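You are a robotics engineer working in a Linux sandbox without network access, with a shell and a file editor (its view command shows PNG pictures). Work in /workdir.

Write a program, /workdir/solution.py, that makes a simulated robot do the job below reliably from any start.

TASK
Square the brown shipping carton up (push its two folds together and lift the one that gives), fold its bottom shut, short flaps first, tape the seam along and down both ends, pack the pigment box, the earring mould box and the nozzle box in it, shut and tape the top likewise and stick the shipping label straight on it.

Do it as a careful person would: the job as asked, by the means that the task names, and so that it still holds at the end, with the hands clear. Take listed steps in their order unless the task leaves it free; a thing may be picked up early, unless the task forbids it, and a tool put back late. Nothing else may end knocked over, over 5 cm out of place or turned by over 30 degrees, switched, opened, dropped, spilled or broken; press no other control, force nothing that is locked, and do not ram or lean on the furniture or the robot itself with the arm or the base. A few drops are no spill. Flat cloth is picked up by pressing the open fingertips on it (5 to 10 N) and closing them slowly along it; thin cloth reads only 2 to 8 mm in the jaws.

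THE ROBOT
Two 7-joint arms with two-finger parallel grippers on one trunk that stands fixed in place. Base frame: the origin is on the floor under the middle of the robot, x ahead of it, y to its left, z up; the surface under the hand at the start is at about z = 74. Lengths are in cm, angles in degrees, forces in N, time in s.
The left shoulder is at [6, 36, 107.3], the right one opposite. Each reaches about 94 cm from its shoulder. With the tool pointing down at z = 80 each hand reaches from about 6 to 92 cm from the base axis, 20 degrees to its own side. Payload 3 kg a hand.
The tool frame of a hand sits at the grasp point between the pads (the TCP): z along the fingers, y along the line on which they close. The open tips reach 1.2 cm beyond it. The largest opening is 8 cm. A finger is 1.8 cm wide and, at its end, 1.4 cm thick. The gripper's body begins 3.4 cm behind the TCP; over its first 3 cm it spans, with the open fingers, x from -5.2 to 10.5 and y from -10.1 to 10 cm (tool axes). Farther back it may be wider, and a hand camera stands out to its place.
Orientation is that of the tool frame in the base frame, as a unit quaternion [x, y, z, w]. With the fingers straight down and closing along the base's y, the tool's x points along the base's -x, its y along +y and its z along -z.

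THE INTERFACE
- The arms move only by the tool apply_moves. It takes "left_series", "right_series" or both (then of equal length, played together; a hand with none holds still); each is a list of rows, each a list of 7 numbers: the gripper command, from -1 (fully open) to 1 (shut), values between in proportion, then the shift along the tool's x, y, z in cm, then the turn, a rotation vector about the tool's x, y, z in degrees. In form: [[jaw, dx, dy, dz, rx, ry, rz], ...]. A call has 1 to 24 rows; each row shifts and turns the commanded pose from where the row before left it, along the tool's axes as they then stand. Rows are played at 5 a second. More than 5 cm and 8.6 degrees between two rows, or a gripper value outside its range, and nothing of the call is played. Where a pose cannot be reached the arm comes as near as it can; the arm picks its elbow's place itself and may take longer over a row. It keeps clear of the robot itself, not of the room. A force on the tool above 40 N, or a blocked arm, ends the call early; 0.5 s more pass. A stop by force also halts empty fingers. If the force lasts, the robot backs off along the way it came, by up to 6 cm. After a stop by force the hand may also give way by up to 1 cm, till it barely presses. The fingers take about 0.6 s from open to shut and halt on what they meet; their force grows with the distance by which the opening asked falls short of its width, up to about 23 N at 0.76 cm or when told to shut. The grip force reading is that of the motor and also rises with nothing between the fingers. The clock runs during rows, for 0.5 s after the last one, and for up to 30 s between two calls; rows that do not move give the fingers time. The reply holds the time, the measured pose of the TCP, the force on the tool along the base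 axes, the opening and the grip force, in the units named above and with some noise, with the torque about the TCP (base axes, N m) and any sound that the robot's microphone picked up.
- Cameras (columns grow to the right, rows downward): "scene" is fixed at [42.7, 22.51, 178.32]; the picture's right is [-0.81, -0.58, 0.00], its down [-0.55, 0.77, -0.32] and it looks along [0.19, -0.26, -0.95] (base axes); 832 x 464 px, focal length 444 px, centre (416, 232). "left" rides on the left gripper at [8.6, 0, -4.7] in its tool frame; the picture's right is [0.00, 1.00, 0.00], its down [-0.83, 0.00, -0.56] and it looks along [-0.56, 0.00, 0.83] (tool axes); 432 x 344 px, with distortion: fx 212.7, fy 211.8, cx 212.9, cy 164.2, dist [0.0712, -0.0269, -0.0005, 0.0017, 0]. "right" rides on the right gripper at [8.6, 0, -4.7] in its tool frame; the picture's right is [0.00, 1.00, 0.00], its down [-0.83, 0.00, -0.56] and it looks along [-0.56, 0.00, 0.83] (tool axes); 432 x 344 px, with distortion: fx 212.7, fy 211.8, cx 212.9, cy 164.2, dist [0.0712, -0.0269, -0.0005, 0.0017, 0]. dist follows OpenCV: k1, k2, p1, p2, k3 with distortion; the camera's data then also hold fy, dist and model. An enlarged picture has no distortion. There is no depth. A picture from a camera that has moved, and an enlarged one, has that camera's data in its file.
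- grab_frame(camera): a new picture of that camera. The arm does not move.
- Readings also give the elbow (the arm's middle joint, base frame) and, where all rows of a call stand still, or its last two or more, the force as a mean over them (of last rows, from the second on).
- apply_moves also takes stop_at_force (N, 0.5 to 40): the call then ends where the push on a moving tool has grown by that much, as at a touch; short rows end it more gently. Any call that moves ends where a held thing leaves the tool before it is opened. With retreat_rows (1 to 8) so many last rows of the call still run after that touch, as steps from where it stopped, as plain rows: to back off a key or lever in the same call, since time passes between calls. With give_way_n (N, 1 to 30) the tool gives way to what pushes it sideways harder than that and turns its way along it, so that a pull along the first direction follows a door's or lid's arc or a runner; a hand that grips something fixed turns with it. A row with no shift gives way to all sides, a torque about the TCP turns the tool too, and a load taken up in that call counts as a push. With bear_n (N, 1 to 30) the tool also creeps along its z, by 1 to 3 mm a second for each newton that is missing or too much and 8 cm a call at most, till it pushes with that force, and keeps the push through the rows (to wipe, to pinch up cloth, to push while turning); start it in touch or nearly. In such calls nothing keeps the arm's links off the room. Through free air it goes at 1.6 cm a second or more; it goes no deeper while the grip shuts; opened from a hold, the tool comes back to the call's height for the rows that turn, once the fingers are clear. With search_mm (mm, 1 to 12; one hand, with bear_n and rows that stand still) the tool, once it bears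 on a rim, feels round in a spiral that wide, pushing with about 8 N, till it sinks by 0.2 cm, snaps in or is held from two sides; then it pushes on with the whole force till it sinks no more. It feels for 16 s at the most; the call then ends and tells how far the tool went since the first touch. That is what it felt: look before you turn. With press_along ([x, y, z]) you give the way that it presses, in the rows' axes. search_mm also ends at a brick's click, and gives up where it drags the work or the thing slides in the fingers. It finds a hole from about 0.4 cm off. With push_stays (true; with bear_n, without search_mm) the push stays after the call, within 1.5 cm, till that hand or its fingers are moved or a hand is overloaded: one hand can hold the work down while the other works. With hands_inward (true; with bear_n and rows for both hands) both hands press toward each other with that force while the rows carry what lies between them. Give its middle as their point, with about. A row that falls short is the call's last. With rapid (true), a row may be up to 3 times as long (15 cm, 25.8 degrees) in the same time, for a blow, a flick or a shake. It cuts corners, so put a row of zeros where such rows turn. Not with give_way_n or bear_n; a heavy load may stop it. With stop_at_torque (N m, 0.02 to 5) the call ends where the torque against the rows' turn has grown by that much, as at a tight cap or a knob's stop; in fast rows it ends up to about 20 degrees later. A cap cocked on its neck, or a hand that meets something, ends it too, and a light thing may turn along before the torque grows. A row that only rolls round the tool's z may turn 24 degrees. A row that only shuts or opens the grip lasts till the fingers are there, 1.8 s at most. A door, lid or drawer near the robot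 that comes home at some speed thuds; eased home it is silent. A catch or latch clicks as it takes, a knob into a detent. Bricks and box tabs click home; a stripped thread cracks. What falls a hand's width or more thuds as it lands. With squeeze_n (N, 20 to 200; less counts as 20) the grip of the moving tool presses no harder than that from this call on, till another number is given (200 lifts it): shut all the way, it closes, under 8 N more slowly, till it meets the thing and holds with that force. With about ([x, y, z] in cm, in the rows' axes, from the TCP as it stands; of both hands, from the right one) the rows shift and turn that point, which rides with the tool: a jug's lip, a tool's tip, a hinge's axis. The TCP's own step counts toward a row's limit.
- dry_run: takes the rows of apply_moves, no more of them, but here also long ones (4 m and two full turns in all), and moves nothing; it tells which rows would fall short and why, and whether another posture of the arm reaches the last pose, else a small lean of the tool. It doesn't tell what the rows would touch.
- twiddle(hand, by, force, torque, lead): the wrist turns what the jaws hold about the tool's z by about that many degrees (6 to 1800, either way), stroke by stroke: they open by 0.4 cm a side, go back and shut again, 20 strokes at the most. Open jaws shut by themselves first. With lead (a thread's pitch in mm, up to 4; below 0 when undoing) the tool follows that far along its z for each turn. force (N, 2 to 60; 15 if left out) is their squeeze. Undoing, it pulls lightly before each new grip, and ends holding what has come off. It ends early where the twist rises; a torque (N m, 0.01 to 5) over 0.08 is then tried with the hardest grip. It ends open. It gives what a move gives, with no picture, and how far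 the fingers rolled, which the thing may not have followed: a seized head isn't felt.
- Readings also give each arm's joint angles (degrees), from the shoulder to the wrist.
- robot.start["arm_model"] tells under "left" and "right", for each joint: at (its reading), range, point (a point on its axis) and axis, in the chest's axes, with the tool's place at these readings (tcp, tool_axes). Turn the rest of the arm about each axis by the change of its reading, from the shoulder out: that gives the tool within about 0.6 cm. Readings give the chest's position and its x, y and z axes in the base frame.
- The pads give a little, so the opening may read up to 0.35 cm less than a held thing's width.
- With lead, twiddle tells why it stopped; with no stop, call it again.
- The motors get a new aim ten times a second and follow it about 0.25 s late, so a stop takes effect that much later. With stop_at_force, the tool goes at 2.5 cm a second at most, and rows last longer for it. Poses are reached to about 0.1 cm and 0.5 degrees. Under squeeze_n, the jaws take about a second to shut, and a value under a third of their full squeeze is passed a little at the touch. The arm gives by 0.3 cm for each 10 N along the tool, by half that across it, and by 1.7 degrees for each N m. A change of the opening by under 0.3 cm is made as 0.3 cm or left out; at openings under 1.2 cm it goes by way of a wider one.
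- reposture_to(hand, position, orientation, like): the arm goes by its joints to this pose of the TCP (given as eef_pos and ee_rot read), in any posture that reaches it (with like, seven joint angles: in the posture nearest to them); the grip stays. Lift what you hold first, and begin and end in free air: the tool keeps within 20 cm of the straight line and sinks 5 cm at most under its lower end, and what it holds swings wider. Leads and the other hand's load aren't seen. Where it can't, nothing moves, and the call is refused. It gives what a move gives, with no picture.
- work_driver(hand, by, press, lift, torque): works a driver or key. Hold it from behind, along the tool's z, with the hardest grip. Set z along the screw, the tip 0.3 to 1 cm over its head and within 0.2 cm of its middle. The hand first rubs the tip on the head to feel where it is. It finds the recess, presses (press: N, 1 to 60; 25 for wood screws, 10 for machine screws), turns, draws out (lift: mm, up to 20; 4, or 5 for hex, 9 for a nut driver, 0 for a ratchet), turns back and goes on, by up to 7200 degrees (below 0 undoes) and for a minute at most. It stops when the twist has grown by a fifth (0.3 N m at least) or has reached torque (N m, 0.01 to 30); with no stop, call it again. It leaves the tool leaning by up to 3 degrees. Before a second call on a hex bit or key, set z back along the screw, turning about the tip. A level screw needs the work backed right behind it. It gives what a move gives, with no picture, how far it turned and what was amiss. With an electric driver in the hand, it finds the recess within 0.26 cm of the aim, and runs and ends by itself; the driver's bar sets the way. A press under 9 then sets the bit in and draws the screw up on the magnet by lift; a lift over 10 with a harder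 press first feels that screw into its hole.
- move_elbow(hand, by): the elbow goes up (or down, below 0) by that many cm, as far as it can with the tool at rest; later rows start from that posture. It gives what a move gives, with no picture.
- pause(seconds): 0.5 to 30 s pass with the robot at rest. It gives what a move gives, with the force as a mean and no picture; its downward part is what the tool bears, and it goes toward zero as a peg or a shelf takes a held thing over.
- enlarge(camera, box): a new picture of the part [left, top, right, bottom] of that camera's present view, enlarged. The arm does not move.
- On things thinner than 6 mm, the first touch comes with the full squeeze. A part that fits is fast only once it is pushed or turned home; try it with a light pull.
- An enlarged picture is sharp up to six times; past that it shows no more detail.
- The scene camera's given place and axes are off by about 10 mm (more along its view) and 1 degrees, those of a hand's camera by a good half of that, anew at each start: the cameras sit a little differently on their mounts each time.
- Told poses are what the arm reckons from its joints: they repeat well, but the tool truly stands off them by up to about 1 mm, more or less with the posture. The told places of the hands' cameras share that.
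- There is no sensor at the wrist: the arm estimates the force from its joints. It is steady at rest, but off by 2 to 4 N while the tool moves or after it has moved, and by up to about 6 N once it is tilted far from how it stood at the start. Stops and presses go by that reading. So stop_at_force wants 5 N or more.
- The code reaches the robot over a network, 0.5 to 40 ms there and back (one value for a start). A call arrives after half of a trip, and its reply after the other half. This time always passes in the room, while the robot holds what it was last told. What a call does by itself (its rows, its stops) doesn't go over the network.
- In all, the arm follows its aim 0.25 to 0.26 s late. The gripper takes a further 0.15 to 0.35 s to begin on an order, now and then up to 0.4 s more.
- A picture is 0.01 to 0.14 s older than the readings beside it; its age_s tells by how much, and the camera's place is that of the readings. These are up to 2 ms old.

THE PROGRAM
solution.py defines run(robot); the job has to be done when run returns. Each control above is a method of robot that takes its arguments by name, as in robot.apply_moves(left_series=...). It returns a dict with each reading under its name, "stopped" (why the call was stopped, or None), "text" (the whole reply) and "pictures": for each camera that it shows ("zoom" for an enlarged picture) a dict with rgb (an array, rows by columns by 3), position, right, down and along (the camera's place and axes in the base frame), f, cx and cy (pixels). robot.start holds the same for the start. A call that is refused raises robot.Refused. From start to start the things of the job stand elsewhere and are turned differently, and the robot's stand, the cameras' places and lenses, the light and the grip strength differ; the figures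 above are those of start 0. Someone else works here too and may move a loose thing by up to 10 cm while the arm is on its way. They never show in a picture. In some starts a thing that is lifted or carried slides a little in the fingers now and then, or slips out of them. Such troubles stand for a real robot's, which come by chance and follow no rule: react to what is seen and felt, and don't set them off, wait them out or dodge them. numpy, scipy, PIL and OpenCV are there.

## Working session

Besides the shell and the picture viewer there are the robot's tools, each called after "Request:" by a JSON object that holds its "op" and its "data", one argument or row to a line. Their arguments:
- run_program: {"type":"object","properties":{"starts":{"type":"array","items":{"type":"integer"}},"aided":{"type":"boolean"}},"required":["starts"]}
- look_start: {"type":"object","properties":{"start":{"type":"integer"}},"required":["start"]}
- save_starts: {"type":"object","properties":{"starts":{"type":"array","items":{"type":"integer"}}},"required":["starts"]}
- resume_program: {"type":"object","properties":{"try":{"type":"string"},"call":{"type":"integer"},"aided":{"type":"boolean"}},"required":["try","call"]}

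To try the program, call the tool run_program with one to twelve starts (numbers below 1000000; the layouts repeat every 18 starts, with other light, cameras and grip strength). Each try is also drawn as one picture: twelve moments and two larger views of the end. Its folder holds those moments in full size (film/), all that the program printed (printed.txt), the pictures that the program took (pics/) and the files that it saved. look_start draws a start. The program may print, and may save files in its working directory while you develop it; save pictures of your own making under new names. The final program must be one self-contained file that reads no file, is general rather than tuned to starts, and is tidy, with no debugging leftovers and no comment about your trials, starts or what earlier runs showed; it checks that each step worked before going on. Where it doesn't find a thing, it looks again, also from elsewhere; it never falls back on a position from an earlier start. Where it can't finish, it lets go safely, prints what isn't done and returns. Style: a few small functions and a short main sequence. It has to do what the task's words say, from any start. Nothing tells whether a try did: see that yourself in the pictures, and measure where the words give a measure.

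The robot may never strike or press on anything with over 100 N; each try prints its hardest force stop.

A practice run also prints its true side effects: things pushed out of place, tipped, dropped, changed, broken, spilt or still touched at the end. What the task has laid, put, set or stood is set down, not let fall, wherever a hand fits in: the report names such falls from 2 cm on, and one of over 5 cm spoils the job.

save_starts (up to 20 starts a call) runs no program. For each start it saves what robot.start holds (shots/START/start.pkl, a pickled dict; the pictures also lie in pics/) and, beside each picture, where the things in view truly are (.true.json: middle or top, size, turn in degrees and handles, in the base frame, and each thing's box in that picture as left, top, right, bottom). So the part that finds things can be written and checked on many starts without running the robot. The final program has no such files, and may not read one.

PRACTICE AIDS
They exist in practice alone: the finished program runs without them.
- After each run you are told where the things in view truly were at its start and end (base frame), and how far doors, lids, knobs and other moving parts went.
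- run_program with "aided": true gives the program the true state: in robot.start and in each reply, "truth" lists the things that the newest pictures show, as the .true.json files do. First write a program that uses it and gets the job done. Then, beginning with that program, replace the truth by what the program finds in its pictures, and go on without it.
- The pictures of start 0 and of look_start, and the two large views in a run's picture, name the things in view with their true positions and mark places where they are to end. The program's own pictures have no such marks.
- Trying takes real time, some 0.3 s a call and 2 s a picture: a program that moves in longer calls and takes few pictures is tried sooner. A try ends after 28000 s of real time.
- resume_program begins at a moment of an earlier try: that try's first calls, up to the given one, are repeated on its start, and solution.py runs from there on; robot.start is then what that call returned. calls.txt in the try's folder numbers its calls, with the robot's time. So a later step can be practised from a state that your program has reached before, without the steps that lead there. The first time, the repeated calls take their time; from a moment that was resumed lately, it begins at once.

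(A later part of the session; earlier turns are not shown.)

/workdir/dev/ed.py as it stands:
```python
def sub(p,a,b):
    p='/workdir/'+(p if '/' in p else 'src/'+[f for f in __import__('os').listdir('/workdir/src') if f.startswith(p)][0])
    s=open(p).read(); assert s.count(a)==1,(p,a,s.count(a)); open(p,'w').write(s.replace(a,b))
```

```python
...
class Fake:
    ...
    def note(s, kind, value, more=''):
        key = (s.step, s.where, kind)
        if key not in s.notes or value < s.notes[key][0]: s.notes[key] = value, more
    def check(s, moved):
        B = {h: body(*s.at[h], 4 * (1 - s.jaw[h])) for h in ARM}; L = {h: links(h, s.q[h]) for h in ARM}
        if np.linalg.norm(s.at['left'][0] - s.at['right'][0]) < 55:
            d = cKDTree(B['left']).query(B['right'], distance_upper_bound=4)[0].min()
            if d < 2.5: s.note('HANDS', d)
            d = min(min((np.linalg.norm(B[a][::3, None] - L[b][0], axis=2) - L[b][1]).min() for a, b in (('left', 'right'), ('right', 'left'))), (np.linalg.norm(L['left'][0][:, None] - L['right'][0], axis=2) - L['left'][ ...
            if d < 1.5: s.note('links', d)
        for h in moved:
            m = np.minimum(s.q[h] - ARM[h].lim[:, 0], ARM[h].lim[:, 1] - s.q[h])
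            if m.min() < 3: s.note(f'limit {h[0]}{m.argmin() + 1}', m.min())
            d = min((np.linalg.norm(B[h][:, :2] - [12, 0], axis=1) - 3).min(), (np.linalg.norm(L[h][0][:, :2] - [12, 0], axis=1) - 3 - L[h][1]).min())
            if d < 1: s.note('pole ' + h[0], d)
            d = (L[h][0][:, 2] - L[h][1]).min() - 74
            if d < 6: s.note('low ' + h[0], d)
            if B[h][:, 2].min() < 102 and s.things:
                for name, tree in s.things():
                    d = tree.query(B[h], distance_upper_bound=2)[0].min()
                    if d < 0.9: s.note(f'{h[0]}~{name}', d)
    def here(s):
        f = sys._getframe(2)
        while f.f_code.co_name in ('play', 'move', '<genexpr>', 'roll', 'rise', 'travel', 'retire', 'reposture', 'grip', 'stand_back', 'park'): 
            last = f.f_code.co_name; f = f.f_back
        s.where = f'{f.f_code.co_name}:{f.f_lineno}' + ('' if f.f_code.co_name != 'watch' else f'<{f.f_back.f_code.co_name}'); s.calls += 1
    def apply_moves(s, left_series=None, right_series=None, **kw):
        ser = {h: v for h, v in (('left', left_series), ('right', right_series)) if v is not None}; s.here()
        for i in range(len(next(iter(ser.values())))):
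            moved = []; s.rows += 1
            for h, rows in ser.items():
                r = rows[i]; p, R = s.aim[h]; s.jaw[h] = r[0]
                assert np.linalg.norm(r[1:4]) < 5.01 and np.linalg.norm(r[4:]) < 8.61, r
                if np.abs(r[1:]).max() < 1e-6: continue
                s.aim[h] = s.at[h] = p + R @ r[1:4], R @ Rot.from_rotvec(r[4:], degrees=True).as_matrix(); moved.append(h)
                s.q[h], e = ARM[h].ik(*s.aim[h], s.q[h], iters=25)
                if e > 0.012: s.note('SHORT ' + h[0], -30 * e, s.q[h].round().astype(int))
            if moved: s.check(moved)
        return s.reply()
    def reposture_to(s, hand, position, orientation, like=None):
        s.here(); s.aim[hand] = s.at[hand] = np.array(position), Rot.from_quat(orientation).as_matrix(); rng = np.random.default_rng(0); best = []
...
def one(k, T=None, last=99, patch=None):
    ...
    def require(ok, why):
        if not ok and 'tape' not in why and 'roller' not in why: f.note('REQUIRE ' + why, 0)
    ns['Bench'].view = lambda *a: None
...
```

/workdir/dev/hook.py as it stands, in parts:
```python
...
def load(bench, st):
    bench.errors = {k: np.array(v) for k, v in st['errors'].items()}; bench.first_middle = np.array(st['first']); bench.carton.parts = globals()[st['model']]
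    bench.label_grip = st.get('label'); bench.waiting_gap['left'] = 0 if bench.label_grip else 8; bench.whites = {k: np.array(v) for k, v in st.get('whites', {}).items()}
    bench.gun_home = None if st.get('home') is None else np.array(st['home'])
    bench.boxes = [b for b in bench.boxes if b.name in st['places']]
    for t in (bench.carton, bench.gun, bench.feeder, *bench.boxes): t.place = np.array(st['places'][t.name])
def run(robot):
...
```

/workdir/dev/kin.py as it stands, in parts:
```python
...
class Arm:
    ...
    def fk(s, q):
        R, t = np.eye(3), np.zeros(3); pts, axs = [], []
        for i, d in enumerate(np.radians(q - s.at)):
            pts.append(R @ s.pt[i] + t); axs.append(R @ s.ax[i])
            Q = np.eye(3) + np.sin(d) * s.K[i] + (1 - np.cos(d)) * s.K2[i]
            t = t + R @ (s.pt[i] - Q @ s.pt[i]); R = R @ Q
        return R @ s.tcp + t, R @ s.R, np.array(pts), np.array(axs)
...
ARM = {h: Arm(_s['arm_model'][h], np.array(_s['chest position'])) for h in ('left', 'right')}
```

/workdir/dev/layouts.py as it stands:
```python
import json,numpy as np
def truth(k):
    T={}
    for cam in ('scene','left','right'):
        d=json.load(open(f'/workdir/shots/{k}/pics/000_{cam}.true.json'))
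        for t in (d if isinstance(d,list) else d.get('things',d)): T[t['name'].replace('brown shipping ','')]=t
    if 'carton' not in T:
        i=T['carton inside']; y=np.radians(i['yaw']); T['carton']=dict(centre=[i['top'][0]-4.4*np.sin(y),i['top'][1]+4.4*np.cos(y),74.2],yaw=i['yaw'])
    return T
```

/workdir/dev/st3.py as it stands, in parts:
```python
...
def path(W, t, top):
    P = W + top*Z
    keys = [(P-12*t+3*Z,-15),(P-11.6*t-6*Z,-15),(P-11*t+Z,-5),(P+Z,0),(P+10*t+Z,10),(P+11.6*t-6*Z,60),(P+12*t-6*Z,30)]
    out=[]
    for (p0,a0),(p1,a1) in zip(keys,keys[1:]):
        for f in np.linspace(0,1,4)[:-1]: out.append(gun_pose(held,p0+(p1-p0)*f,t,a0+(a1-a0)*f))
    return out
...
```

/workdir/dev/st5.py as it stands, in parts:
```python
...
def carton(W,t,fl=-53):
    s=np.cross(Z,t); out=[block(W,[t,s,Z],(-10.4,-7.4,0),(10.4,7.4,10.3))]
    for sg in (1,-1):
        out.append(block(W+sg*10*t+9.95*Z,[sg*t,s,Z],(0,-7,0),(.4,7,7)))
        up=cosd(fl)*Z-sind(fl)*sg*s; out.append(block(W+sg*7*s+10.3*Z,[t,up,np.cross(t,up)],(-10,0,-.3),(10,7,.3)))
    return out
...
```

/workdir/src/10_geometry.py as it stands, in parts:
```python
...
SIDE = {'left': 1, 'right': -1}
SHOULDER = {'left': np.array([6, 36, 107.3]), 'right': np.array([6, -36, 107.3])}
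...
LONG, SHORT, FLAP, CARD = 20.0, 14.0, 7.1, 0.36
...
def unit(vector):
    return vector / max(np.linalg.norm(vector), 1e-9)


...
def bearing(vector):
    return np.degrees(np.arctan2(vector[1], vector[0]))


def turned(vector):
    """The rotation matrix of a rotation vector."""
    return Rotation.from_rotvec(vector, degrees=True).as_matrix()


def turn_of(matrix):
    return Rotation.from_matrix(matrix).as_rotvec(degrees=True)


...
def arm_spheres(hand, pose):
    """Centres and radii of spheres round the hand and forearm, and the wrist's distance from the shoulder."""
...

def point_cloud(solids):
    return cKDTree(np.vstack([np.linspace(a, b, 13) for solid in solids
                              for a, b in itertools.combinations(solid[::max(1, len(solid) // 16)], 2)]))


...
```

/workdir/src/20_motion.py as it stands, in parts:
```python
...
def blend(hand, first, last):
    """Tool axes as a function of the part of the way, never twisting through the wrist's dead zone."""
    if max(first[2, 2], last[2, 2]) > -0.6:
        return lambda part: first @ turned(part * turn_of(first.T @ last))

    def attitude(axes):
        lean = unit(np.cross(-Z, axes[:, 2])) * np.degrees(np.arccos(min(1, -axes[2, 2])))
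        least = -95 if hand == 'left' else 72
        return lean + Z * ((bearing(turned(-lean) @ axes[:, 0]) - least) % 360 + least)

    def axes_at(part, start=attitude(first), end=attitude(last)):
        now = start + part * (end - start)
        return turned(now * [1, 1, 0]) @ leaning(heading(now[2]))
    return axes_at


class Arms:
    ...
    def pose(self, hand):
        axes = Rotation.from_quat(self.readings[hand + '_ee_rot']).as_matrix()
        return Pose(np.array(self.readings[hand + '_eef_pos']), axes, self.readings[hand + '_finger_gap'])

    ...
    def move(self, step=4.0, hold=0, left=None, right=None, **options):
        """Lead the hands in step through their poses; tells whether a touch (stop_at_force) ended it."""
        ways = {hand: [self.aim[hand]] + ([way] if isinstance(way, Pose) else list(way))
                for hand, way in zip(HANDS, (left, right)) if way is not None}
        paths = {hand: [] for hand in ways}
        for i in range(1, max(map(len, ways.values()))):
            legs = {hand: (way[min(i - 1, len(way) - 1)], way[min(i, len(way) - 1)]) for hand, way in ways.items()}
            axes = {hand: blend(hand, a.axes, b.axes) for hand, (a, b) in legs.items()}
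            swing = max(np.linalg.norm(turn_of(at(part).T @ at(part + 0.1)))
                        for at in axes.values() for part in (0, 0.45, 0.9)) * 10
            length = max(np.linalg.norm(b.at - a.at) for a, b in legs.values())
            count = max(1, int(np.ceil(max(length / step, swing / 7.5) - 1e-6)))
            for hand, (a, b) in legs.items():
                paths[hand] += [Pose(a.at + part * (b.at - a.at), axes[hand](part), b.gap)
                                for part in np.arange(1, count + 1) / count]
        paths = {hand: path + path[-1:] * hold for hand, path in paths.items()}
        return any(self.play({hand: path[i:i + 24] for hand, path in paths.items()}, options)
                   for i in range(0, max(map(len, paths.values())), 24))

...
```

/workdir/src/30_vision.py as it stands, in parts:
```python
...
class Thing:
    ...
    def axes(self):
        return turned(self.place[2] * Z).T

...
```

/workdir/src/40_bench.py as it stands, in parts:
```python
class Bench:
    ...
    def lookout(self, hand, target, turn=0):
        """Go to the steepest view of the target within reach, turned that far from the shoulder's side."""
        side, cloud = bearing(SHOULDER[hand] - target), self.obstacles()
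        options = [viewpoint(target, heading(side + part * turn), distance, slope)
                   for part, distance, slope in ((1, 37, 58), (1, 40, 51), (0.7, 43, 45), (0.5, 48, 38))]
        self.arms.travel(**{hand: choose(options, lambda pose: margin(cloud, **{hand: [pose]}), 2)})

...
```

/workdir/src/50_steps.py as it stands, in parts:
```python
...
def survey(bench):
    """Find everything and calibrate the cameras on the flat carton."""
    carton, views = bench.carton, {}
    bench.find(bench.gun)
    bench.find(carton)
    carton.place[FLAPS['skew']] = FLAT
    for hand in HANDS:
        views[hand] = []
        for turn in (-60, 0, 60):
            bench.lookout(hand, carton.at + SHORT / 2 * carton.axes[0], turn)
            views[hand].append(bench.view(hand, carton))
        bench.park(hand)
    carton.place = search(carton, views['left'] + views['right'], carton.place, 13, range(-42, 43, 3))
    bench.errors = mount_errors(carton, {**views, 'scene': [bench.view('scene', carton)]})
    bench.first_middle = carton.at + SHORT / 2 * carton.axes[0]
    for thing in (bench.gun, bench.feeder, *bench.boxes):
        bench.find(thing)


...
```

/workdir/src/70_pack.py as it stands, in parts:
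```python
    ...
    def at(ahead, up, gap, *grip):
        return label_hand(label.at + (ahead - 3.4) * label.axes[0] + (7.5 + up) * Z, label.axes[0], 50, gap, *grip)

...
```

View /tmp/a.png

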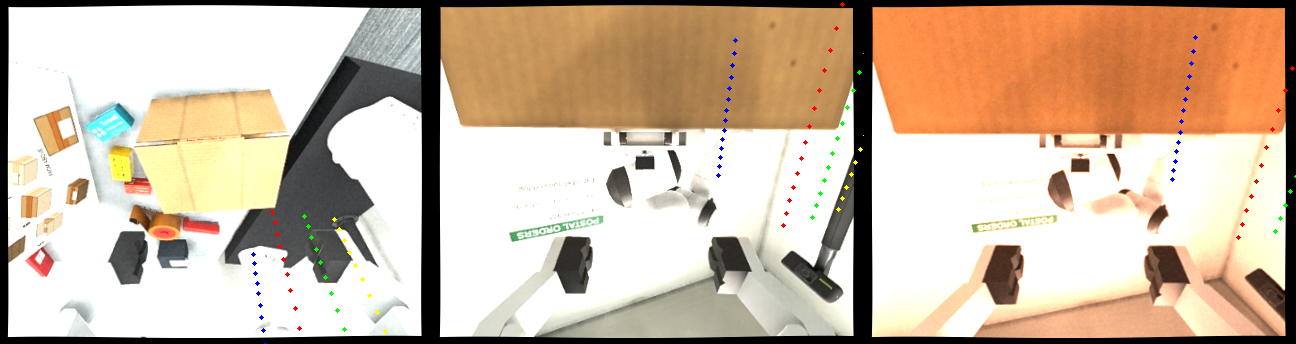

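```bash
cd /workdir && python3 - <<'EOF'
p='dev/ghost.py'; s=open(p).read()
s=s.replace("[12, 0], axis=1) - 3).min(), (np.linalg.norm(L[h][0][:, :2] - [12, 0], axis=1) - 3 - L[h][1]).min())","[0, 0], axis=1) - 12).min(), (np.linalg.norm(L[h][0][:, :2] - [0, 0], axis=1) - 12 - L[h][1]).min())").replace("'pole '","'trunk '")
s=s.replace("""        f = sys._getframe(2)
""","""        f = sys._getframe(2); s.retiring = False
""").replace("last = f.f_code.co_name; f = f.f_back","s.retiring |= f.f_code.co_name == 'retire'; f = f.f_back")
s=s.replace("""                if e > 0.012: s.note(""","""                if e > 0.012 and s.retiring:
                    s.aim[h] = s.at[h] = ARM[h].fk(s.q[h])[:2]; s.text += f'{h} hand out of reach'; s.note('cut ' + h[0], 0)
                elif e > 0.012: s.note(""").replace("            if moved: s.check(moved)\n","            if moved: s.check(moved)\n            if s.text: break\n")
s=s.replace("        if not ok and 'tape' not in why","        if not ok and 'could not get' in why: raise ns['Trouble'](why)\n        if not ok and 'tape' not in why")
s=s.replace("if m.min() < 3: s.note(","if m.min() < 3 and not s.retiring: s.note(").replace("if d < 2.5: s.note('HANDS', d)","if d < 1.8: s.note('HANDS', d)")
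open(p,'w').write(s)
EOF
cd dev && export OMP_NUM_THREADS=1 && time python3 ghost.py | grep -v "odd l 0.0 \[[^]]*\]$" | cut -c1-200
```

```text
== 0 calls 344 rows 2688 0:[59,-2,-77] 1:[62,-13,-77] 2:[59,-17,90] 3:[59,-17,21] 8:[58,-17,21] 12:[58,-29,21] 15:[59,-17,21] 19:[58,-17,21]
   2 watch:621<stand_on_top_flaps: cut l 0.0; cut r 0.0
   15 bring:769: HANDS 1.6
   15 watch:621<bring: HANDS 0.2
== 1 calls 333 rows 2589 0:[36,-17,-73] 1:[39,-29,-73] 2:[44,-22,90] 3:[44,-22,35] 8:[43,-22,35] 15:[45,-22,34] 19:[44,-22,34]
   0 lookout:596: SHORT r -1.8 [  2 -64  21 173  20  70 -17]; limit r4 1.0
   2 face_each_other:703: odd l 0.0 [157  50 -98 145 158  50  37]; trunk l -6.4
   2 face_each_other:704: limit l5 1.0; trunk l -6.7; SHORT l -2.7 [104  12 -45 140 163  49 -11]
   2 flip:714: SHORT l -3.6 [ 69  19 -11 138 163  56 -18]; limit l5 1.0
   2 flip:715: limit l5 1.0
   2 flip:716: limit l5 1.0; SHORT l -3.0 [ -3  38  60 132 163  44 -52]
   2 watch:621<stand_on_top_flaps: cut r 0.0
   5 fold_short_flap:820: HANDS 1.0
   6 fold_short_flap:826: trunk r -2.3
   6 fold_short_flap:828: trunk r -2.8
   6 watch:621<fold_short_flap: trunk r -2.2
   8 take_gun:898: trunk r -5.6
   8 take_gun:901: trunk r -10.0
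   8 take_gun:902: trunk r -12.2
   8 tape_seam:983: trunk r -11.9
   8 tape_seam:984: trunk r -5.7
   8 lay_tape:951: trunk l 0.2
   8 lay_gun_down:911: trunk r -14.7
   8 lay_gun_down:912: trunk r -14.7
   8 watch:621<tape_seam: trunk r -14.4
   10 face_each_other:703: limit l5 1.0; trunk l -7.7
   10 face_each_other:704: SHORT l -7.0 [ -31  -71   99  141  163   43 -105]; limit l5 1.0; trunk l -11.4
   10 flip:714: SHORT l -14.6 [ -60  -44  125  137  163   53 -147]; limit l5 1.0; trunk l -11.4
   10 flip:715: SHORT l -14.1 [ -68  -38  131  136  163   54 -154]; limit l5 1.0; trunk l -7.6
   10 flip:716: SHORT l -19.7 [-79 -24 142 140 163  61 -47]; limit l5 1.0; trunk l -13.5
   10 flip:717: SHORT l -14.7 [-88 -39 150 132 163  60  17]; limit l5 1.0; trunk l -5.5
   10 flip:718: SHORT l -14.8 [-88 -38 150 134 163  61  17]; limit l5 1.0; trunk l -5.2
   10 flip:719: SHORT l -14.9 [-88 -37 151 137 163  63  16]; limit l5 1.0; trunk l -9.9
   10 watch:621<turn_over: trunk l -10.0; cut l 0.0
   12 take_box:1045: SHORT r -3.0 [ 45  16 -17  98 -17  79 118]; limit r7 1.0; trunk r -0.8
   12 take_box:1048: trunk r -1.6
   12 take_box:1049: trunk r -1.5
   12 lower_into:1061: trunk r -4.6; limit r7 1.0; SHORT r -5.1 [ 155   39 -139  147   26   67 -208]
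   12 lower_into:1064: SHORT r -4.9 [ 155   35 -136  152   28   58 -208]; limit r7 1.0
   15 bring:769: trunk r -2.6
   15 watch:621<bring: trunk r -1.8
   16 fold_short_flap:820: HANDS 1.4
   17 fold_short_flap:826: trunk r -2.6
   17 fold_short_flap:828: trunk r -3.9
   17 watch:621<fold_short_flap: trunk r -3.7
   19 take_gun:898: trunk r -5.6
   19 take_gun:901: trunk r -10.0
   19 take_gun:902: trunk r -12.2
   19 tape_seam:983: trunk r -11.9
   19 tape_seam:984: trunk r -5.9
   19 lay_tape:951: links 0.9
   19 lay_tape:953: links -5.9
   19 lay_tape:955: links -5.4
   19 lay_tape:956: links -2.7
   19 lay_gun_down:911: trunk r -14.7
   19 lay_gun_down:912: trunk r -14.7
   19 watch:621<tape_seam: trunk r -14.3
   22 stick_label:1154: limit r4 1.0; HANDS 1.6
   22 stick_label:1155: HANDS 1.1
   22 stick_label:1158: HANDS 1.7
   23 watch:621<check_label: cut l 0.0
== 2 calls 354 rows 2692 0:[53,-8,-101] 1:[51,-19,-101] 2:[57,-14,90] 3:[57,-14,26] 8:[56,-15,26] 12:[53,-14,26] 14:[49,-14,26] 15:[59,-16,21] 19:[58,-17,21]
   1 square_up:679: l~tape 0.5
   1 square_up:680: l~tape 0.6
   2 watch:621<stand_on_top_flaps: cut l 0.0; cut r 0.0
   10 watch:621<turn_over: cut l 0.0
   14 bring:769: trunk r 0.7
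   14 watch:621<bring: trunk r -0.2
   15 bring:769: trunk r -2.1
   15 watch:621<bring: trunk r -3.3
== 3 calls 342 rows 2707 0:[64,-24,-89] 1:[64,-27,-89] 2:[61,-30,90] 3:[61,-30,5] 8:[60,-31,5] 13:[61,-40,5] 15:[61,-20,15] 19:[60,-21,15]
   2 flip:717: l~pigm 0.6
   2 flip:718: l~pigm 0.4
   2 flip:719: l~pigm 0.2
   2 watch:621<stand_on_top_flaps: cut l 0.0; cut r 0.0
   7 push:850: SHORT l -4.9 [ 34  80  32  19   0  77 -81]
   7 fold_long_flaps:864: SHORT l -5.0 [ 34  79  29  19   1  78 -81]
   8 measure_grip:920: SHORT l -9.3 [ 17  54  41  24  -5  86 -53]
   15 bring:769: HANDS 0.1; links -2.9
   15 watch:621<bring: HANDS 0.1; links -4.8
   22 bend_left_wrist:1102: HANDS 1.7
   22 stick_label:1151: HANDS 1.4
== 4 calls 324 rows 2498 0:[58,-15,-77] 1:[61,-27,-77] 2:[59,-16,90] 3:[59,-16,21] 8:[58,-16,21] 19:[58,-17,21]
   2 watch:621<stand_on_top_flaps: cut l 0.0; cut r 0.0
   22 bend_left_wrist:1102: HANDS 0.9
   22 stick_label:1151: HANDS 0.7
== 5 calls 353 rows 2722 0:[61,-16,-76] 1:[64,-28,-76] 2:[60,-17,90] 3:[60,-17,20] 8:[59,-17,20] 12:[60,-8,20] 14:[60,-28,20] 15:[60,-17,20] 19:[59,-17,20]
   2 watch:621<stand_on_top_flaps: cut l 0.0; cut r 0.0
   14 take_box:1049: r~tape 0.5
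   15 watch:621<bring: HANDS 0.2
   22 bend_left_wrist:1102: HANDS 0.6
   22 stick_label:1151: HANDS 0.4
== 6 calls 370 rows 2882 0:[67,-24,-100] 2:[63,-25,90] 3:[63,-25,8] 8:[62,-25,8] 12:[63,-41,8] 13:[63,-26,8] 14:[63,-16,8] 15:[63,-25,8] 19:[62,-25,8]
   1 square_up:677: SHORT l -0.7 [ 32  54  11  37  -3  86 -62]
   1 square_up:682: l~tape 0.1
   2 watch:621<stand_on_top_flaps: cut l 0.0; cut r 0.0
   7 push:850: SHORT l -2.5 [ 28  73  28  33   2  72 -81]
   7 fold_long_flaps:864: SHORT l -41.7 [ 35  98  21   7  28 124 -72]; limit l4 1.0; limit l2 1.0
   7 watch:621<fold_long_flaps: cut l 0.0; REQUIRE the left hand does not come free 0.0
   8 measure_grip:920: SHORT l -8.0 [ 10  50  43  30  -3  87 -57]; limit l4 1.0
   18 push:850: SHORT l -2.6 [ 29  82  30  24   3  72 -85]
   18 fold_long_flaps:864: SHORT l -2.6 [ 30  82  28  24   3  72 -84]
   19 measure_grip:920: SHORT l -4.7 [ 16  59  34  17   2  89 -61]
== 7 calls 343 rows 2634 0:[58,-7,-101] 1:[55,-18,-101] 2:[59,-15,90] 3:[59,-15,22] 8:[59,-16,22] 12:[53,-13,22] 15:[59,-15,22] 19:[59,-16,22]
   1 square_up:679: l~tape 0.1
   1 square_up:680: l~tape 0.1
   1 square_up:681: l~tape 0.3
   1 square_up:682: l~tape 0.2
   2 watch:621<stand_on_top_flaps: cut l 0.0; cut r 0.0
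   14 take_box:1045: limit r7 1.2
   15 bring:769: trunk r -0.6
   15 watch:621<bring: trunk r -2.4
== 8 calls 354 rows 2781 0:[56,-13,-75] 1:[59,-24,-75] 2:[59,-20,90] 3:[59,-20,18] 12:[58,-30,18] 13:[54,-20,18] 15:[59,-20,18]
   2 watch:621<stand_on_top_flaps: cut l 0.0; cut r 0.0
   12 take_box:1049: r~nozz 0.8
   14 take_box:1045: limit r7 1.1
   15 watch:621<bring: trunk r -1.4
== 9 calls 342 rows 2659 0:[58,-15,-102] 1:[55,-27,-102] 2:[56,-14,90] 3:[56,-14,27] 8:[56,-15,27] 12:[57,-32,27] 15:[59,-16,21] 19:[58,-16,21]
   2 flip:717: l~nozz 0.8
   2 flip:718: l~nozz 0.8
   2 watch:621<stand_on_top_flaps: cut l 0.0; cut r 0.0
   6 fold_short_flap:828: trunk r -1.3
   6 watch:621<fold_short_flap: trunk r -1.8
   10 watch:621<turn_over: cut l 0.0
   14 take_box:1049: r~tape 0.4
   15 bring:769: HANDS 0.2; links 1.1
   15 watch:621<bring: HANDS 0.2; links -0.8
   22 bend_left_wrist:1102: HANDS 0.1
   22 stick_label:1151: HANDS 0.2; links 1.1
   22 stick_label:1154: HANDS 0.7
   22 stick_label:1155: HANDS 0.8
   22 stick_label:1158: HANDS 1.4
   22 stick_label:1159: links 1.5
== 10 calls 336 rows 2680 0:[52,-30,-55] 1:[56,-35,-55] 2:[53,-36,90] 3:[53,-36,6] 8:[52,-36,6] 15:[59,-22,16] 19:[58,-22,16]
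   0 lookout:596: HANDS 0.7
   0 survey:641: HANDS 0.7; trunk l 0.8
   2 face_each_other:703: REFUSED l -15.3; limit l5 1.0
   2 face_each_other:704: SHORT l -12.7 [ 95  25 -42 112 163  28 -14]; limit l5 1.0; trunk l -15.5
   2 flip:714: SHORT l -16.5 [ 91  52 -37 105 163  42  -5]; limit l5 1.0; trunk l -15.7
   2 flip:715: SHORT l -13.3 [ 43  45  13 105 163  48 -39]; limit l5 1.0
   2 flip:716: SHORT l -10.8 [ -6  77  71 104 163  40 -91]; limit l5 1.0
   2 flip:718: l~pigm 0.3
   2 flip:719: l~pigm 0.1
   2 watch:621<stand_on_top_flaps: cut r 0.0
   6 watch:621<fold_short_flap: trunk r -0.4
   7 push:850: SHORT l -2.2 [ 44  83  26  13   2  76 -74]
   7 fold_long_flaps:864: SHORT l -2.2 [ 37  71  28  36   4  66 -75]
   8 measure_grip:920: SHORT l -4.0 [ 28  56  35  13  -2  90 -49]
   8 lay_gun_down:911: trunk r -11.7
   8 lay_gun_down:912: trunk r -11.5
   8 watch:621<tape_seam: trunk r -12.1
   12 take_box:1048: limit r7 1.0
   12 take_box:1049: limit r7 1.3
   13 take_box:1045: limit r7 1.0; SHORT r -3.4 [   4   61   51   31  -52  110 -208]
   13 lower_into:1061: limit r7 1.0; SHORT r -2.7 [   2   65   65   30  -65  113 -208]
   15 bring:769: HANDS 0.5; links -1.2
   15 watch:621<bring: HANDS 0.2; links -1.0
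== 11 calls 331 rows 2578 0:[57,-11,-97] 1:[56,-23,-97] 2:[58,-16,90] 3:[58,-16,22] 15:[59,-16,21]
   1 square_up:679: l~tape 0.8
   2 watch:621<stand_on_top_flaps: cut l 0.0; cut r 0.0
   10 watch:621<turn_over: cut l 0.0
== 12 calls 344 rows 2706 0:[52,-11,-86] 1:[53,-23,-86] 2:[57,-16,90] 3:[57,-16,23] 12:[53,-18,23] 15:[57,-16,23]
   2 flip:719: l~tape 0.6
   2 watch:621<stand_on_top_flaps: cut l 0.0; cut r 0.0
   6 fold_short_flap:828: trunk r -1.3
   6 watch:621<fold_short_flap: trunk r -1.9
   10 watch:621<turn_over: cut l 0.0
   13 take_box:1045: limit r7 1.0; SHORT r -0.8 [ -13   58   66   52  -63  116 -208]
   13 lower_into:1061: limit r7 1.0
   14 take_box:1049: r~tape 0.7
   15 watch:621<bring: trunk r -0.2
== 13 calls 340 rows 2619 0:[55,-21,-66] 1:[59,-32,-66] 2:[54,-19,90] 3:[54,-19,24] 14:[54,-22,24] 15:[59,-19,18]
   2 watch:621<stand_on_top_flaps: cut r 0.0
   6 fold_short_flap:828: trunk r 0.0
   6 watch:621<fold_short_flap: trunk r -1.4
   8 take_gun:902: r~labe 0.5
   8 lay_gun_down:912: r~labe 0.5
   10 watch:621<turn_over: cut l 0.0
   14 watch:621<bring: trunk r 0.7
   19 take_gun:902: r~labe 0.5
   19 lay_gun_down:912: r~labe 0.5
   22 bend_left_wrist:1102: HANDS 1.5
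   22 stick_label:1151: HANDS 1.1
== 14 calls 358 rows 2740 0:[63,-21,-108] 1:[61,-27,-108] 2:[59,-26,90] 3:[59,-26,12] 8:[58,-26,12] 13:[58,-23,12] 14:[58,-28,12] 15:[59,-26,12] 19:[58,-26,12]
   2 watch:621<stand_on_top_flaps: cut r 0.0
   8 measure_grip:920: SHORT l -4.0 [ 18  56  36  13   1  96 -57]
   13 watch:621<bring: trunk r 0.9
   14 watch:621<bring: trunk r 0.7
   19 measure_grip:920: SHORT l -79.0 [ 35  98   3   7  25 161   6]; limit l2 1.0; limit l4 1.0
   19 lay_tape:951: SHORT l -75.6 [ 35  98   1   7  26 160  11]; limit l2 1.0
   19 lay_tape:955: SHORT l -55.7 [ 39  98 -13   7  23 148  34]; limit l2 1.0
   19 lay_tape:956: SHORT l -43.1 [ 47  98 -12   7  10 122  27]; limit l2 1.0
   19 lay_tape:963: SHORT l -34.7 [ 54  98  -2   7  -3 113  20]; limit l2 1.0
   19 lay_tape:964: SHORT l -56.5 [ 47  98   9   7  11 149 -31]; limit l2 1.0
   19 lay_tape:965: SHORT l -47.3 [ 44  98   2   7  18 129 -23]; limit l2 1.0
   19 lay_gun_down:910: cut l 0.0; REQUIRE the left hand does not come free 0.0
== 15 calls 342 rows 2628 0:[54,-3,-112] 1:[49,-14,-112] 2:[54,-12,90] 3:[54,-12,32] 12:[48,-20,32] 15:[58,-16,23]
   1 square_up:679: l~tape 0.3
   1 square_up:680: l~tape 0.2
   1 square_up:681: l~tape 0.7
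   1 square_up:682: l~tape 0.7
   2 watch:621<stand_on_top_flaps: cut l 0.0; cut r 0.0
   6 fold_short_flap:828: trunk r -1.3
   6 watch:621<fold_short_flap: trunk r -1.5
   10 flip:716: limit l5 1.0; SHORT l -0.8 [-27  39  64 136 163  45 -58]
   10 watch:621<turn_over: cut l 0.0
   15 watch:621<bring: trunk r -1.4
== 16 calls 341 rows 2682 0:[60,-20,-96] 1:[58,-32,-96] 2:[57,-23,90] 3:[57,-23,18] 8:[56,-23,18] 12:[56,-27,18] 15:[57,-23,18] 19:[56,-23,18]
   2 watch:621<stand_on_top_flaps: cut r 0.0
   6 fold_short_flap:828: trunk r 0.7
   6 watch:621<fold_short_flap: trunk r -1.0
   12 watch:621<bring: trunk r 0.5
   14 take_box:1045: limit r7 1.3
== 17 calls 332 rows 2516 0:[44,3,-83] 1:[45,-9,-83] 2:[50,-12,90] 3:[50,-12,35] 8:[49,-13,35] 15:[52,-16,31] 19:[51,-17,31]
   2 watch:621<stand_on_top_flaps: cut l 0.0; cut r 0.0
   6 fold_short_flap:826: trunk r -0.3
   6 fold_short_flap:828: trunk r -1.9
   6 watch:621<fold_short_flap: trunk r -1.8
   10 face_each_other:704: limit l5 1.0; SHORT l -1.6 [  28    1   17  148  163   46 -173]
   10 flip:714: SHORT l -2.5 [  38   21    6  144  163   60 -179]; limit l5 1.0
   10 flip:715: SHORT l -2.8 [  41   22    3  140  163   59 -177]; limit l5 1.0
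   10 flip:716: SHORT l -5.7 [-37  58  73 142 163  49 -78]; limit l5 1.0
   10 flip:719: SHORT l -2.9 [-82  18 126 146 163  30  -6]; limit l5 1.0
   10 watch:621<turn_over: cut l 0.0
   15 watch:621<bring: trunk r 0.1
   17 fold_short_flap:826: trunk r -0.5
   17 fold_short_flap:828: trunk r -3.4
   17 watch:621<fold_short_flap: trunk r -3.4
   22 stick_label:1159: trunk l -4.9
   23 watch:621<check_label: trunk l -4.9
real	2m29.718s
user	4m45.321s
sys	0m0.236s
```

```bash
cd /workdir && ls runs/083_start0/pics | grep png | sed -n '/^2[89]\|^3[0-9]/p' | tr '\n' ' '; cat dev/mont.py
```

```text
280_scene.png 282_left.png 283_right.png 284_scene.png 293_left.png 294_right.png 295_scene.png 299_right.png 307_left.png 308_right.png 309_scene.png 314_right.png 319_left.png 320_right.png 321_scene.png 325_scene.png 326_scene.png 328_right.png 334_left.png 335_right.png 336_scene.png 341_right.png 346_left.png 347_right.png 348_scene.png 352_scene.png 353_scene.png 356_right.png 363_left.png 364_right.png 365_scene.png 370_right.png 375_left.png 376_right.png 377_scene.png 380_left.png 381_right.png 382_scene.png 390_left.png 391_right.png 392_scene.png 394_left.png 395_right.png 396_scene.png import sys, glob, cv2, numpy as np
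# usage: mont.py out cols width files...
out, cols, w = sys.argv[1], int(sys.argv[2]), int(sys.argv[3]); ims = []
for f in sys.argv[4:]:
    im = cv2.imread(f); im = cv2.resize(im, (w, int(im.shape[0] * w / im.shape[1])), interpolation=cv2.INTER_AREA if w < im.shape[1] else cv2.INTER_CUBIC)
    cv2.putText(im, f.split('/')[-1][:-4], (4, 14), 0, 0.5, (255, 0, 255), 1); ims.append(im)
rows = []
for i in range(0, len(ims), cols):
    r = ims[i:i + cols]; h = max(a.shape[0] for a in r); row = np.zeros((h, w * cols, 3), np.uint8)
    for j, a in enumerate(r): row[:a.shape[0], j * w:(j + 1) * w] = a
    rows.append(row)
cv2.imwrite('/workdir/pics/' + out + '.png', np.vstack(rows))
```

```bash
cd /workdir && python3 - <<'EOF'
import cv2, numpy as np, json
P='runs/083_start0/pics/'
def crop(n, at, r):
    d=json.load(open(P+n+'.json')); im=cv2.imread(P+n+'.png'); l=np.array([d['right'],d['down'],d['along']])@(np.array(at)-d['position']); c=(d['f']*l[:2]/l[2]+[d['cx'],d['cy']]).astype(int)
    im=cv2.copyMakeBorder(im,200,200,200,200,0); im=cv2.resize(im[c[1]+200-r:c[1]+200+r,c[0]+200-r:c[0]+200+r],(400,400),interpolation=cv2.INTER_CUBIC); cv2.putText(im,n,(4,14),0,.5,(255,0,255)); return im
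at=(58,-29,80)
cv2.imwrite('/tmp/a.png',np.vstack([np.hstack([crop('314_right',at,120),crop('341_right',at,120),crop('370_right',at,120)]),np.hstack([crop('325_scene',at,50),crop('352_scene',at,50),crop('377_scene',at,50)])]))
EOF
```

```text
(no output)
```

View /tmp/a.png

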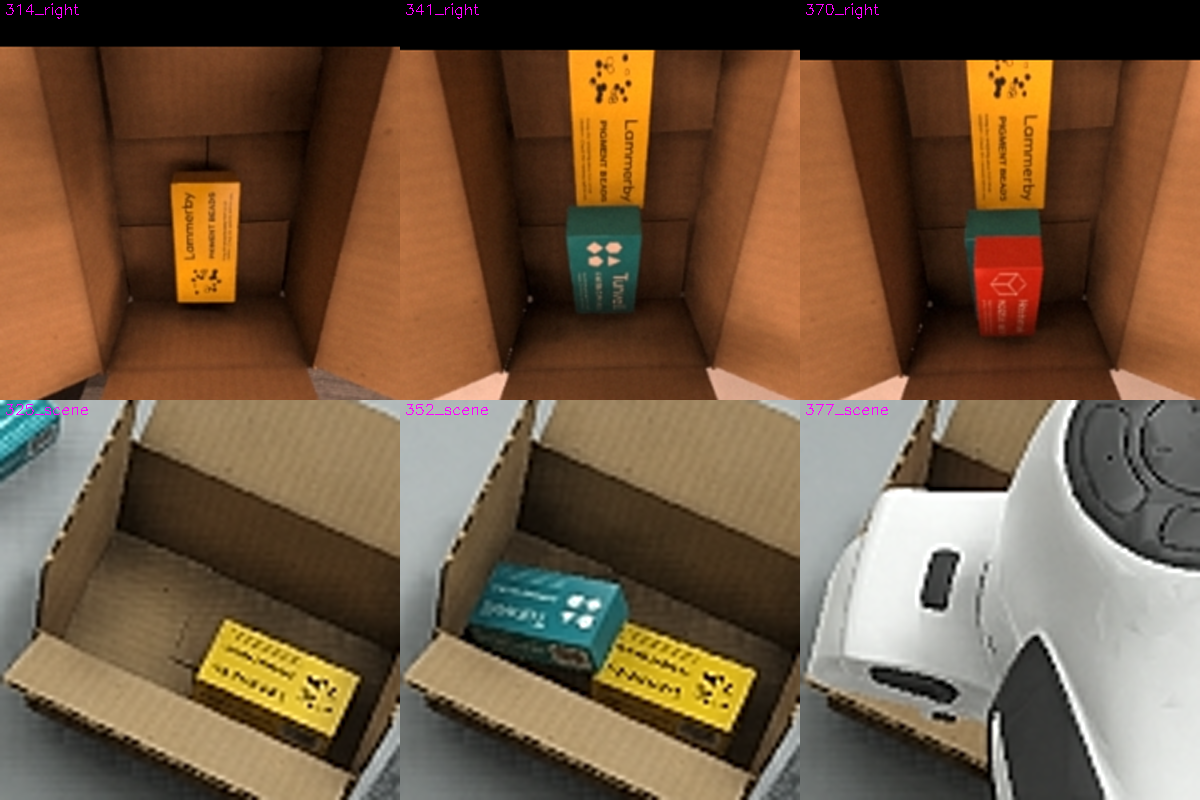

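```bash
cd /workdir && cp -r src /tmp/src_ctx10a
python3 - <<'EOF'
import sys; sys.path.insert(0,'dev')
from ed import sub
# geometry: reach, wrist twist
sub('10', '''def point_cloud(solids):''', '''def spare_reach(hand, pose):
    return 71.2 - arm_spheres(hand, pose)[2]


def arm_heading(hand, pose):
    return bearing(pose.at - 20.7 * pose.axes[:, 2] - SHOULDER[hand])


def attitude(hand, pose):
    """The tool's lean (a rotation vector's x and y), its heading, and how far that is from the wrist's dead zone."""
    lean = unit(np.cross(-Z, pose.axes[:, 2])) * np.degrees(np.arccos(min(1, -pose.axes[2, 2])))
    dead = arm_heading(hand, pose) - 45 * SIDE[hand]
    twist = (bearing(turned(-lean) @ pose.axes[:, 0]) - dead) % 360
    return lean + Z * (dead + twist), min(twist, 360 - twist)


def point_cloud(solids):''')
sub('20', '''    """Tool axes as a function of the part of the way, never twisting through the wrist's dead zone."""
    if max(first[2, 2], last[2, 2]) > -0.6:
        return lambda part: first @ turned(part * turn_of(first.T @ last))

    def attitude(axes):
        lean = unit(np.cross(-Z, axes[:, 2])) * np.degrees(np.arccos(min(1, -axes[2, 2])))
        least = -95 if hand == 'left' else 72
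        return lean + Z * ((bearing(turned(-lean) @ axes[:, 0]) - least) % 360 + least)

    def axes_at(part, start=attitude(first), end=attitude(last)):
''', '''    """Tool axes on the way between two poses, never twisting through the wrist's dead zone."""
    turn = turn_of(first.axes.T @ last.axes)
    if max(first.axes[2, 2], last.axes[2, 2]) > -0.6 or np.linalg.norm(turn) < 15:
        return lambda part: first.axes @ turned(part * turn)

    def axes_at(part, start=attitude(hand, first)[0], end=attitude(hand, last)[0]):
''')
sub('20', "blend(hand, a.axes, b.axes)", "blend(hand, a, b)")
sub('40', "for turn in (-60, 0, 60):\n            bench.lookout(hand, carton.at + SHORT / 2 * carton.axes[0], turn)", "for turn in (-65, -10, 40):\n            bench.lookout(hand, carton.at + SHORT / 2 * carton.axes[0], turn * SIDE[hand])") if 0 else None
sub('50', "for turn in (-60, 0, 60):\n            bench.lookout(hand, carton.at + SHORT / 2 * carton.axes[0], turn)", "for turn in (-65, -10, 40):\n            bench.lookout(hand, carton.at + SHORT / 2 * carton.axes[0], turn * SIDE[hand])") if 'for turn in (-60' in open('src/50_steps.py').read() else sub('40', "for turn in (-60, 0, 60):\n            bench.lookout(hand, carton.at + SHORT / 2 * carton.axes[0], turn)", "for turn in (-65, -10, 40):\n            bench.lookout(hand, carton.at + SHORT / 2 * carton.axes[0], turn * SIDE[hand])")
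EOF
grep -n "^def " src/40_bench.py src/50_steps.py | head -30
```

```text
src/50_steps.py:5:def survey(bench):
src/50_steps.py:24:def folds(carton, skew, shift, slack=0.0):
src/50_steps.py:43:def square_up(bench):
src/50_steps.py:68:def clamp(middle, across, half, roll):
src/50_steps.py:75:def face_each_other(bench, across, half, roll):
src/50_steps.py:83:def flip(arms, half, start, end):
src/50_steps.py:97:def work_place(bench):
src/50_steps.py:114:def stand_on_top_flaps(bench):
src/50_steps.py:124:def rim(carton):
src/50_steps.py:129:def bring(bench, goal):
src/50_steps.py:151:def bring_to_work_place(bench):
src/50_steps.py:155:def turn_over(bench):
src/50_steps.py:165:def spreaders(top, left, angle, radius=5.2, back=0.0):
src/50_steps.py:171:def spread_long_flaps(bench):
src/50_steps.py:184:def fold_short_flap(bench, name):
src/50_steps.py:207:def fold_long_flaps(bench):
```

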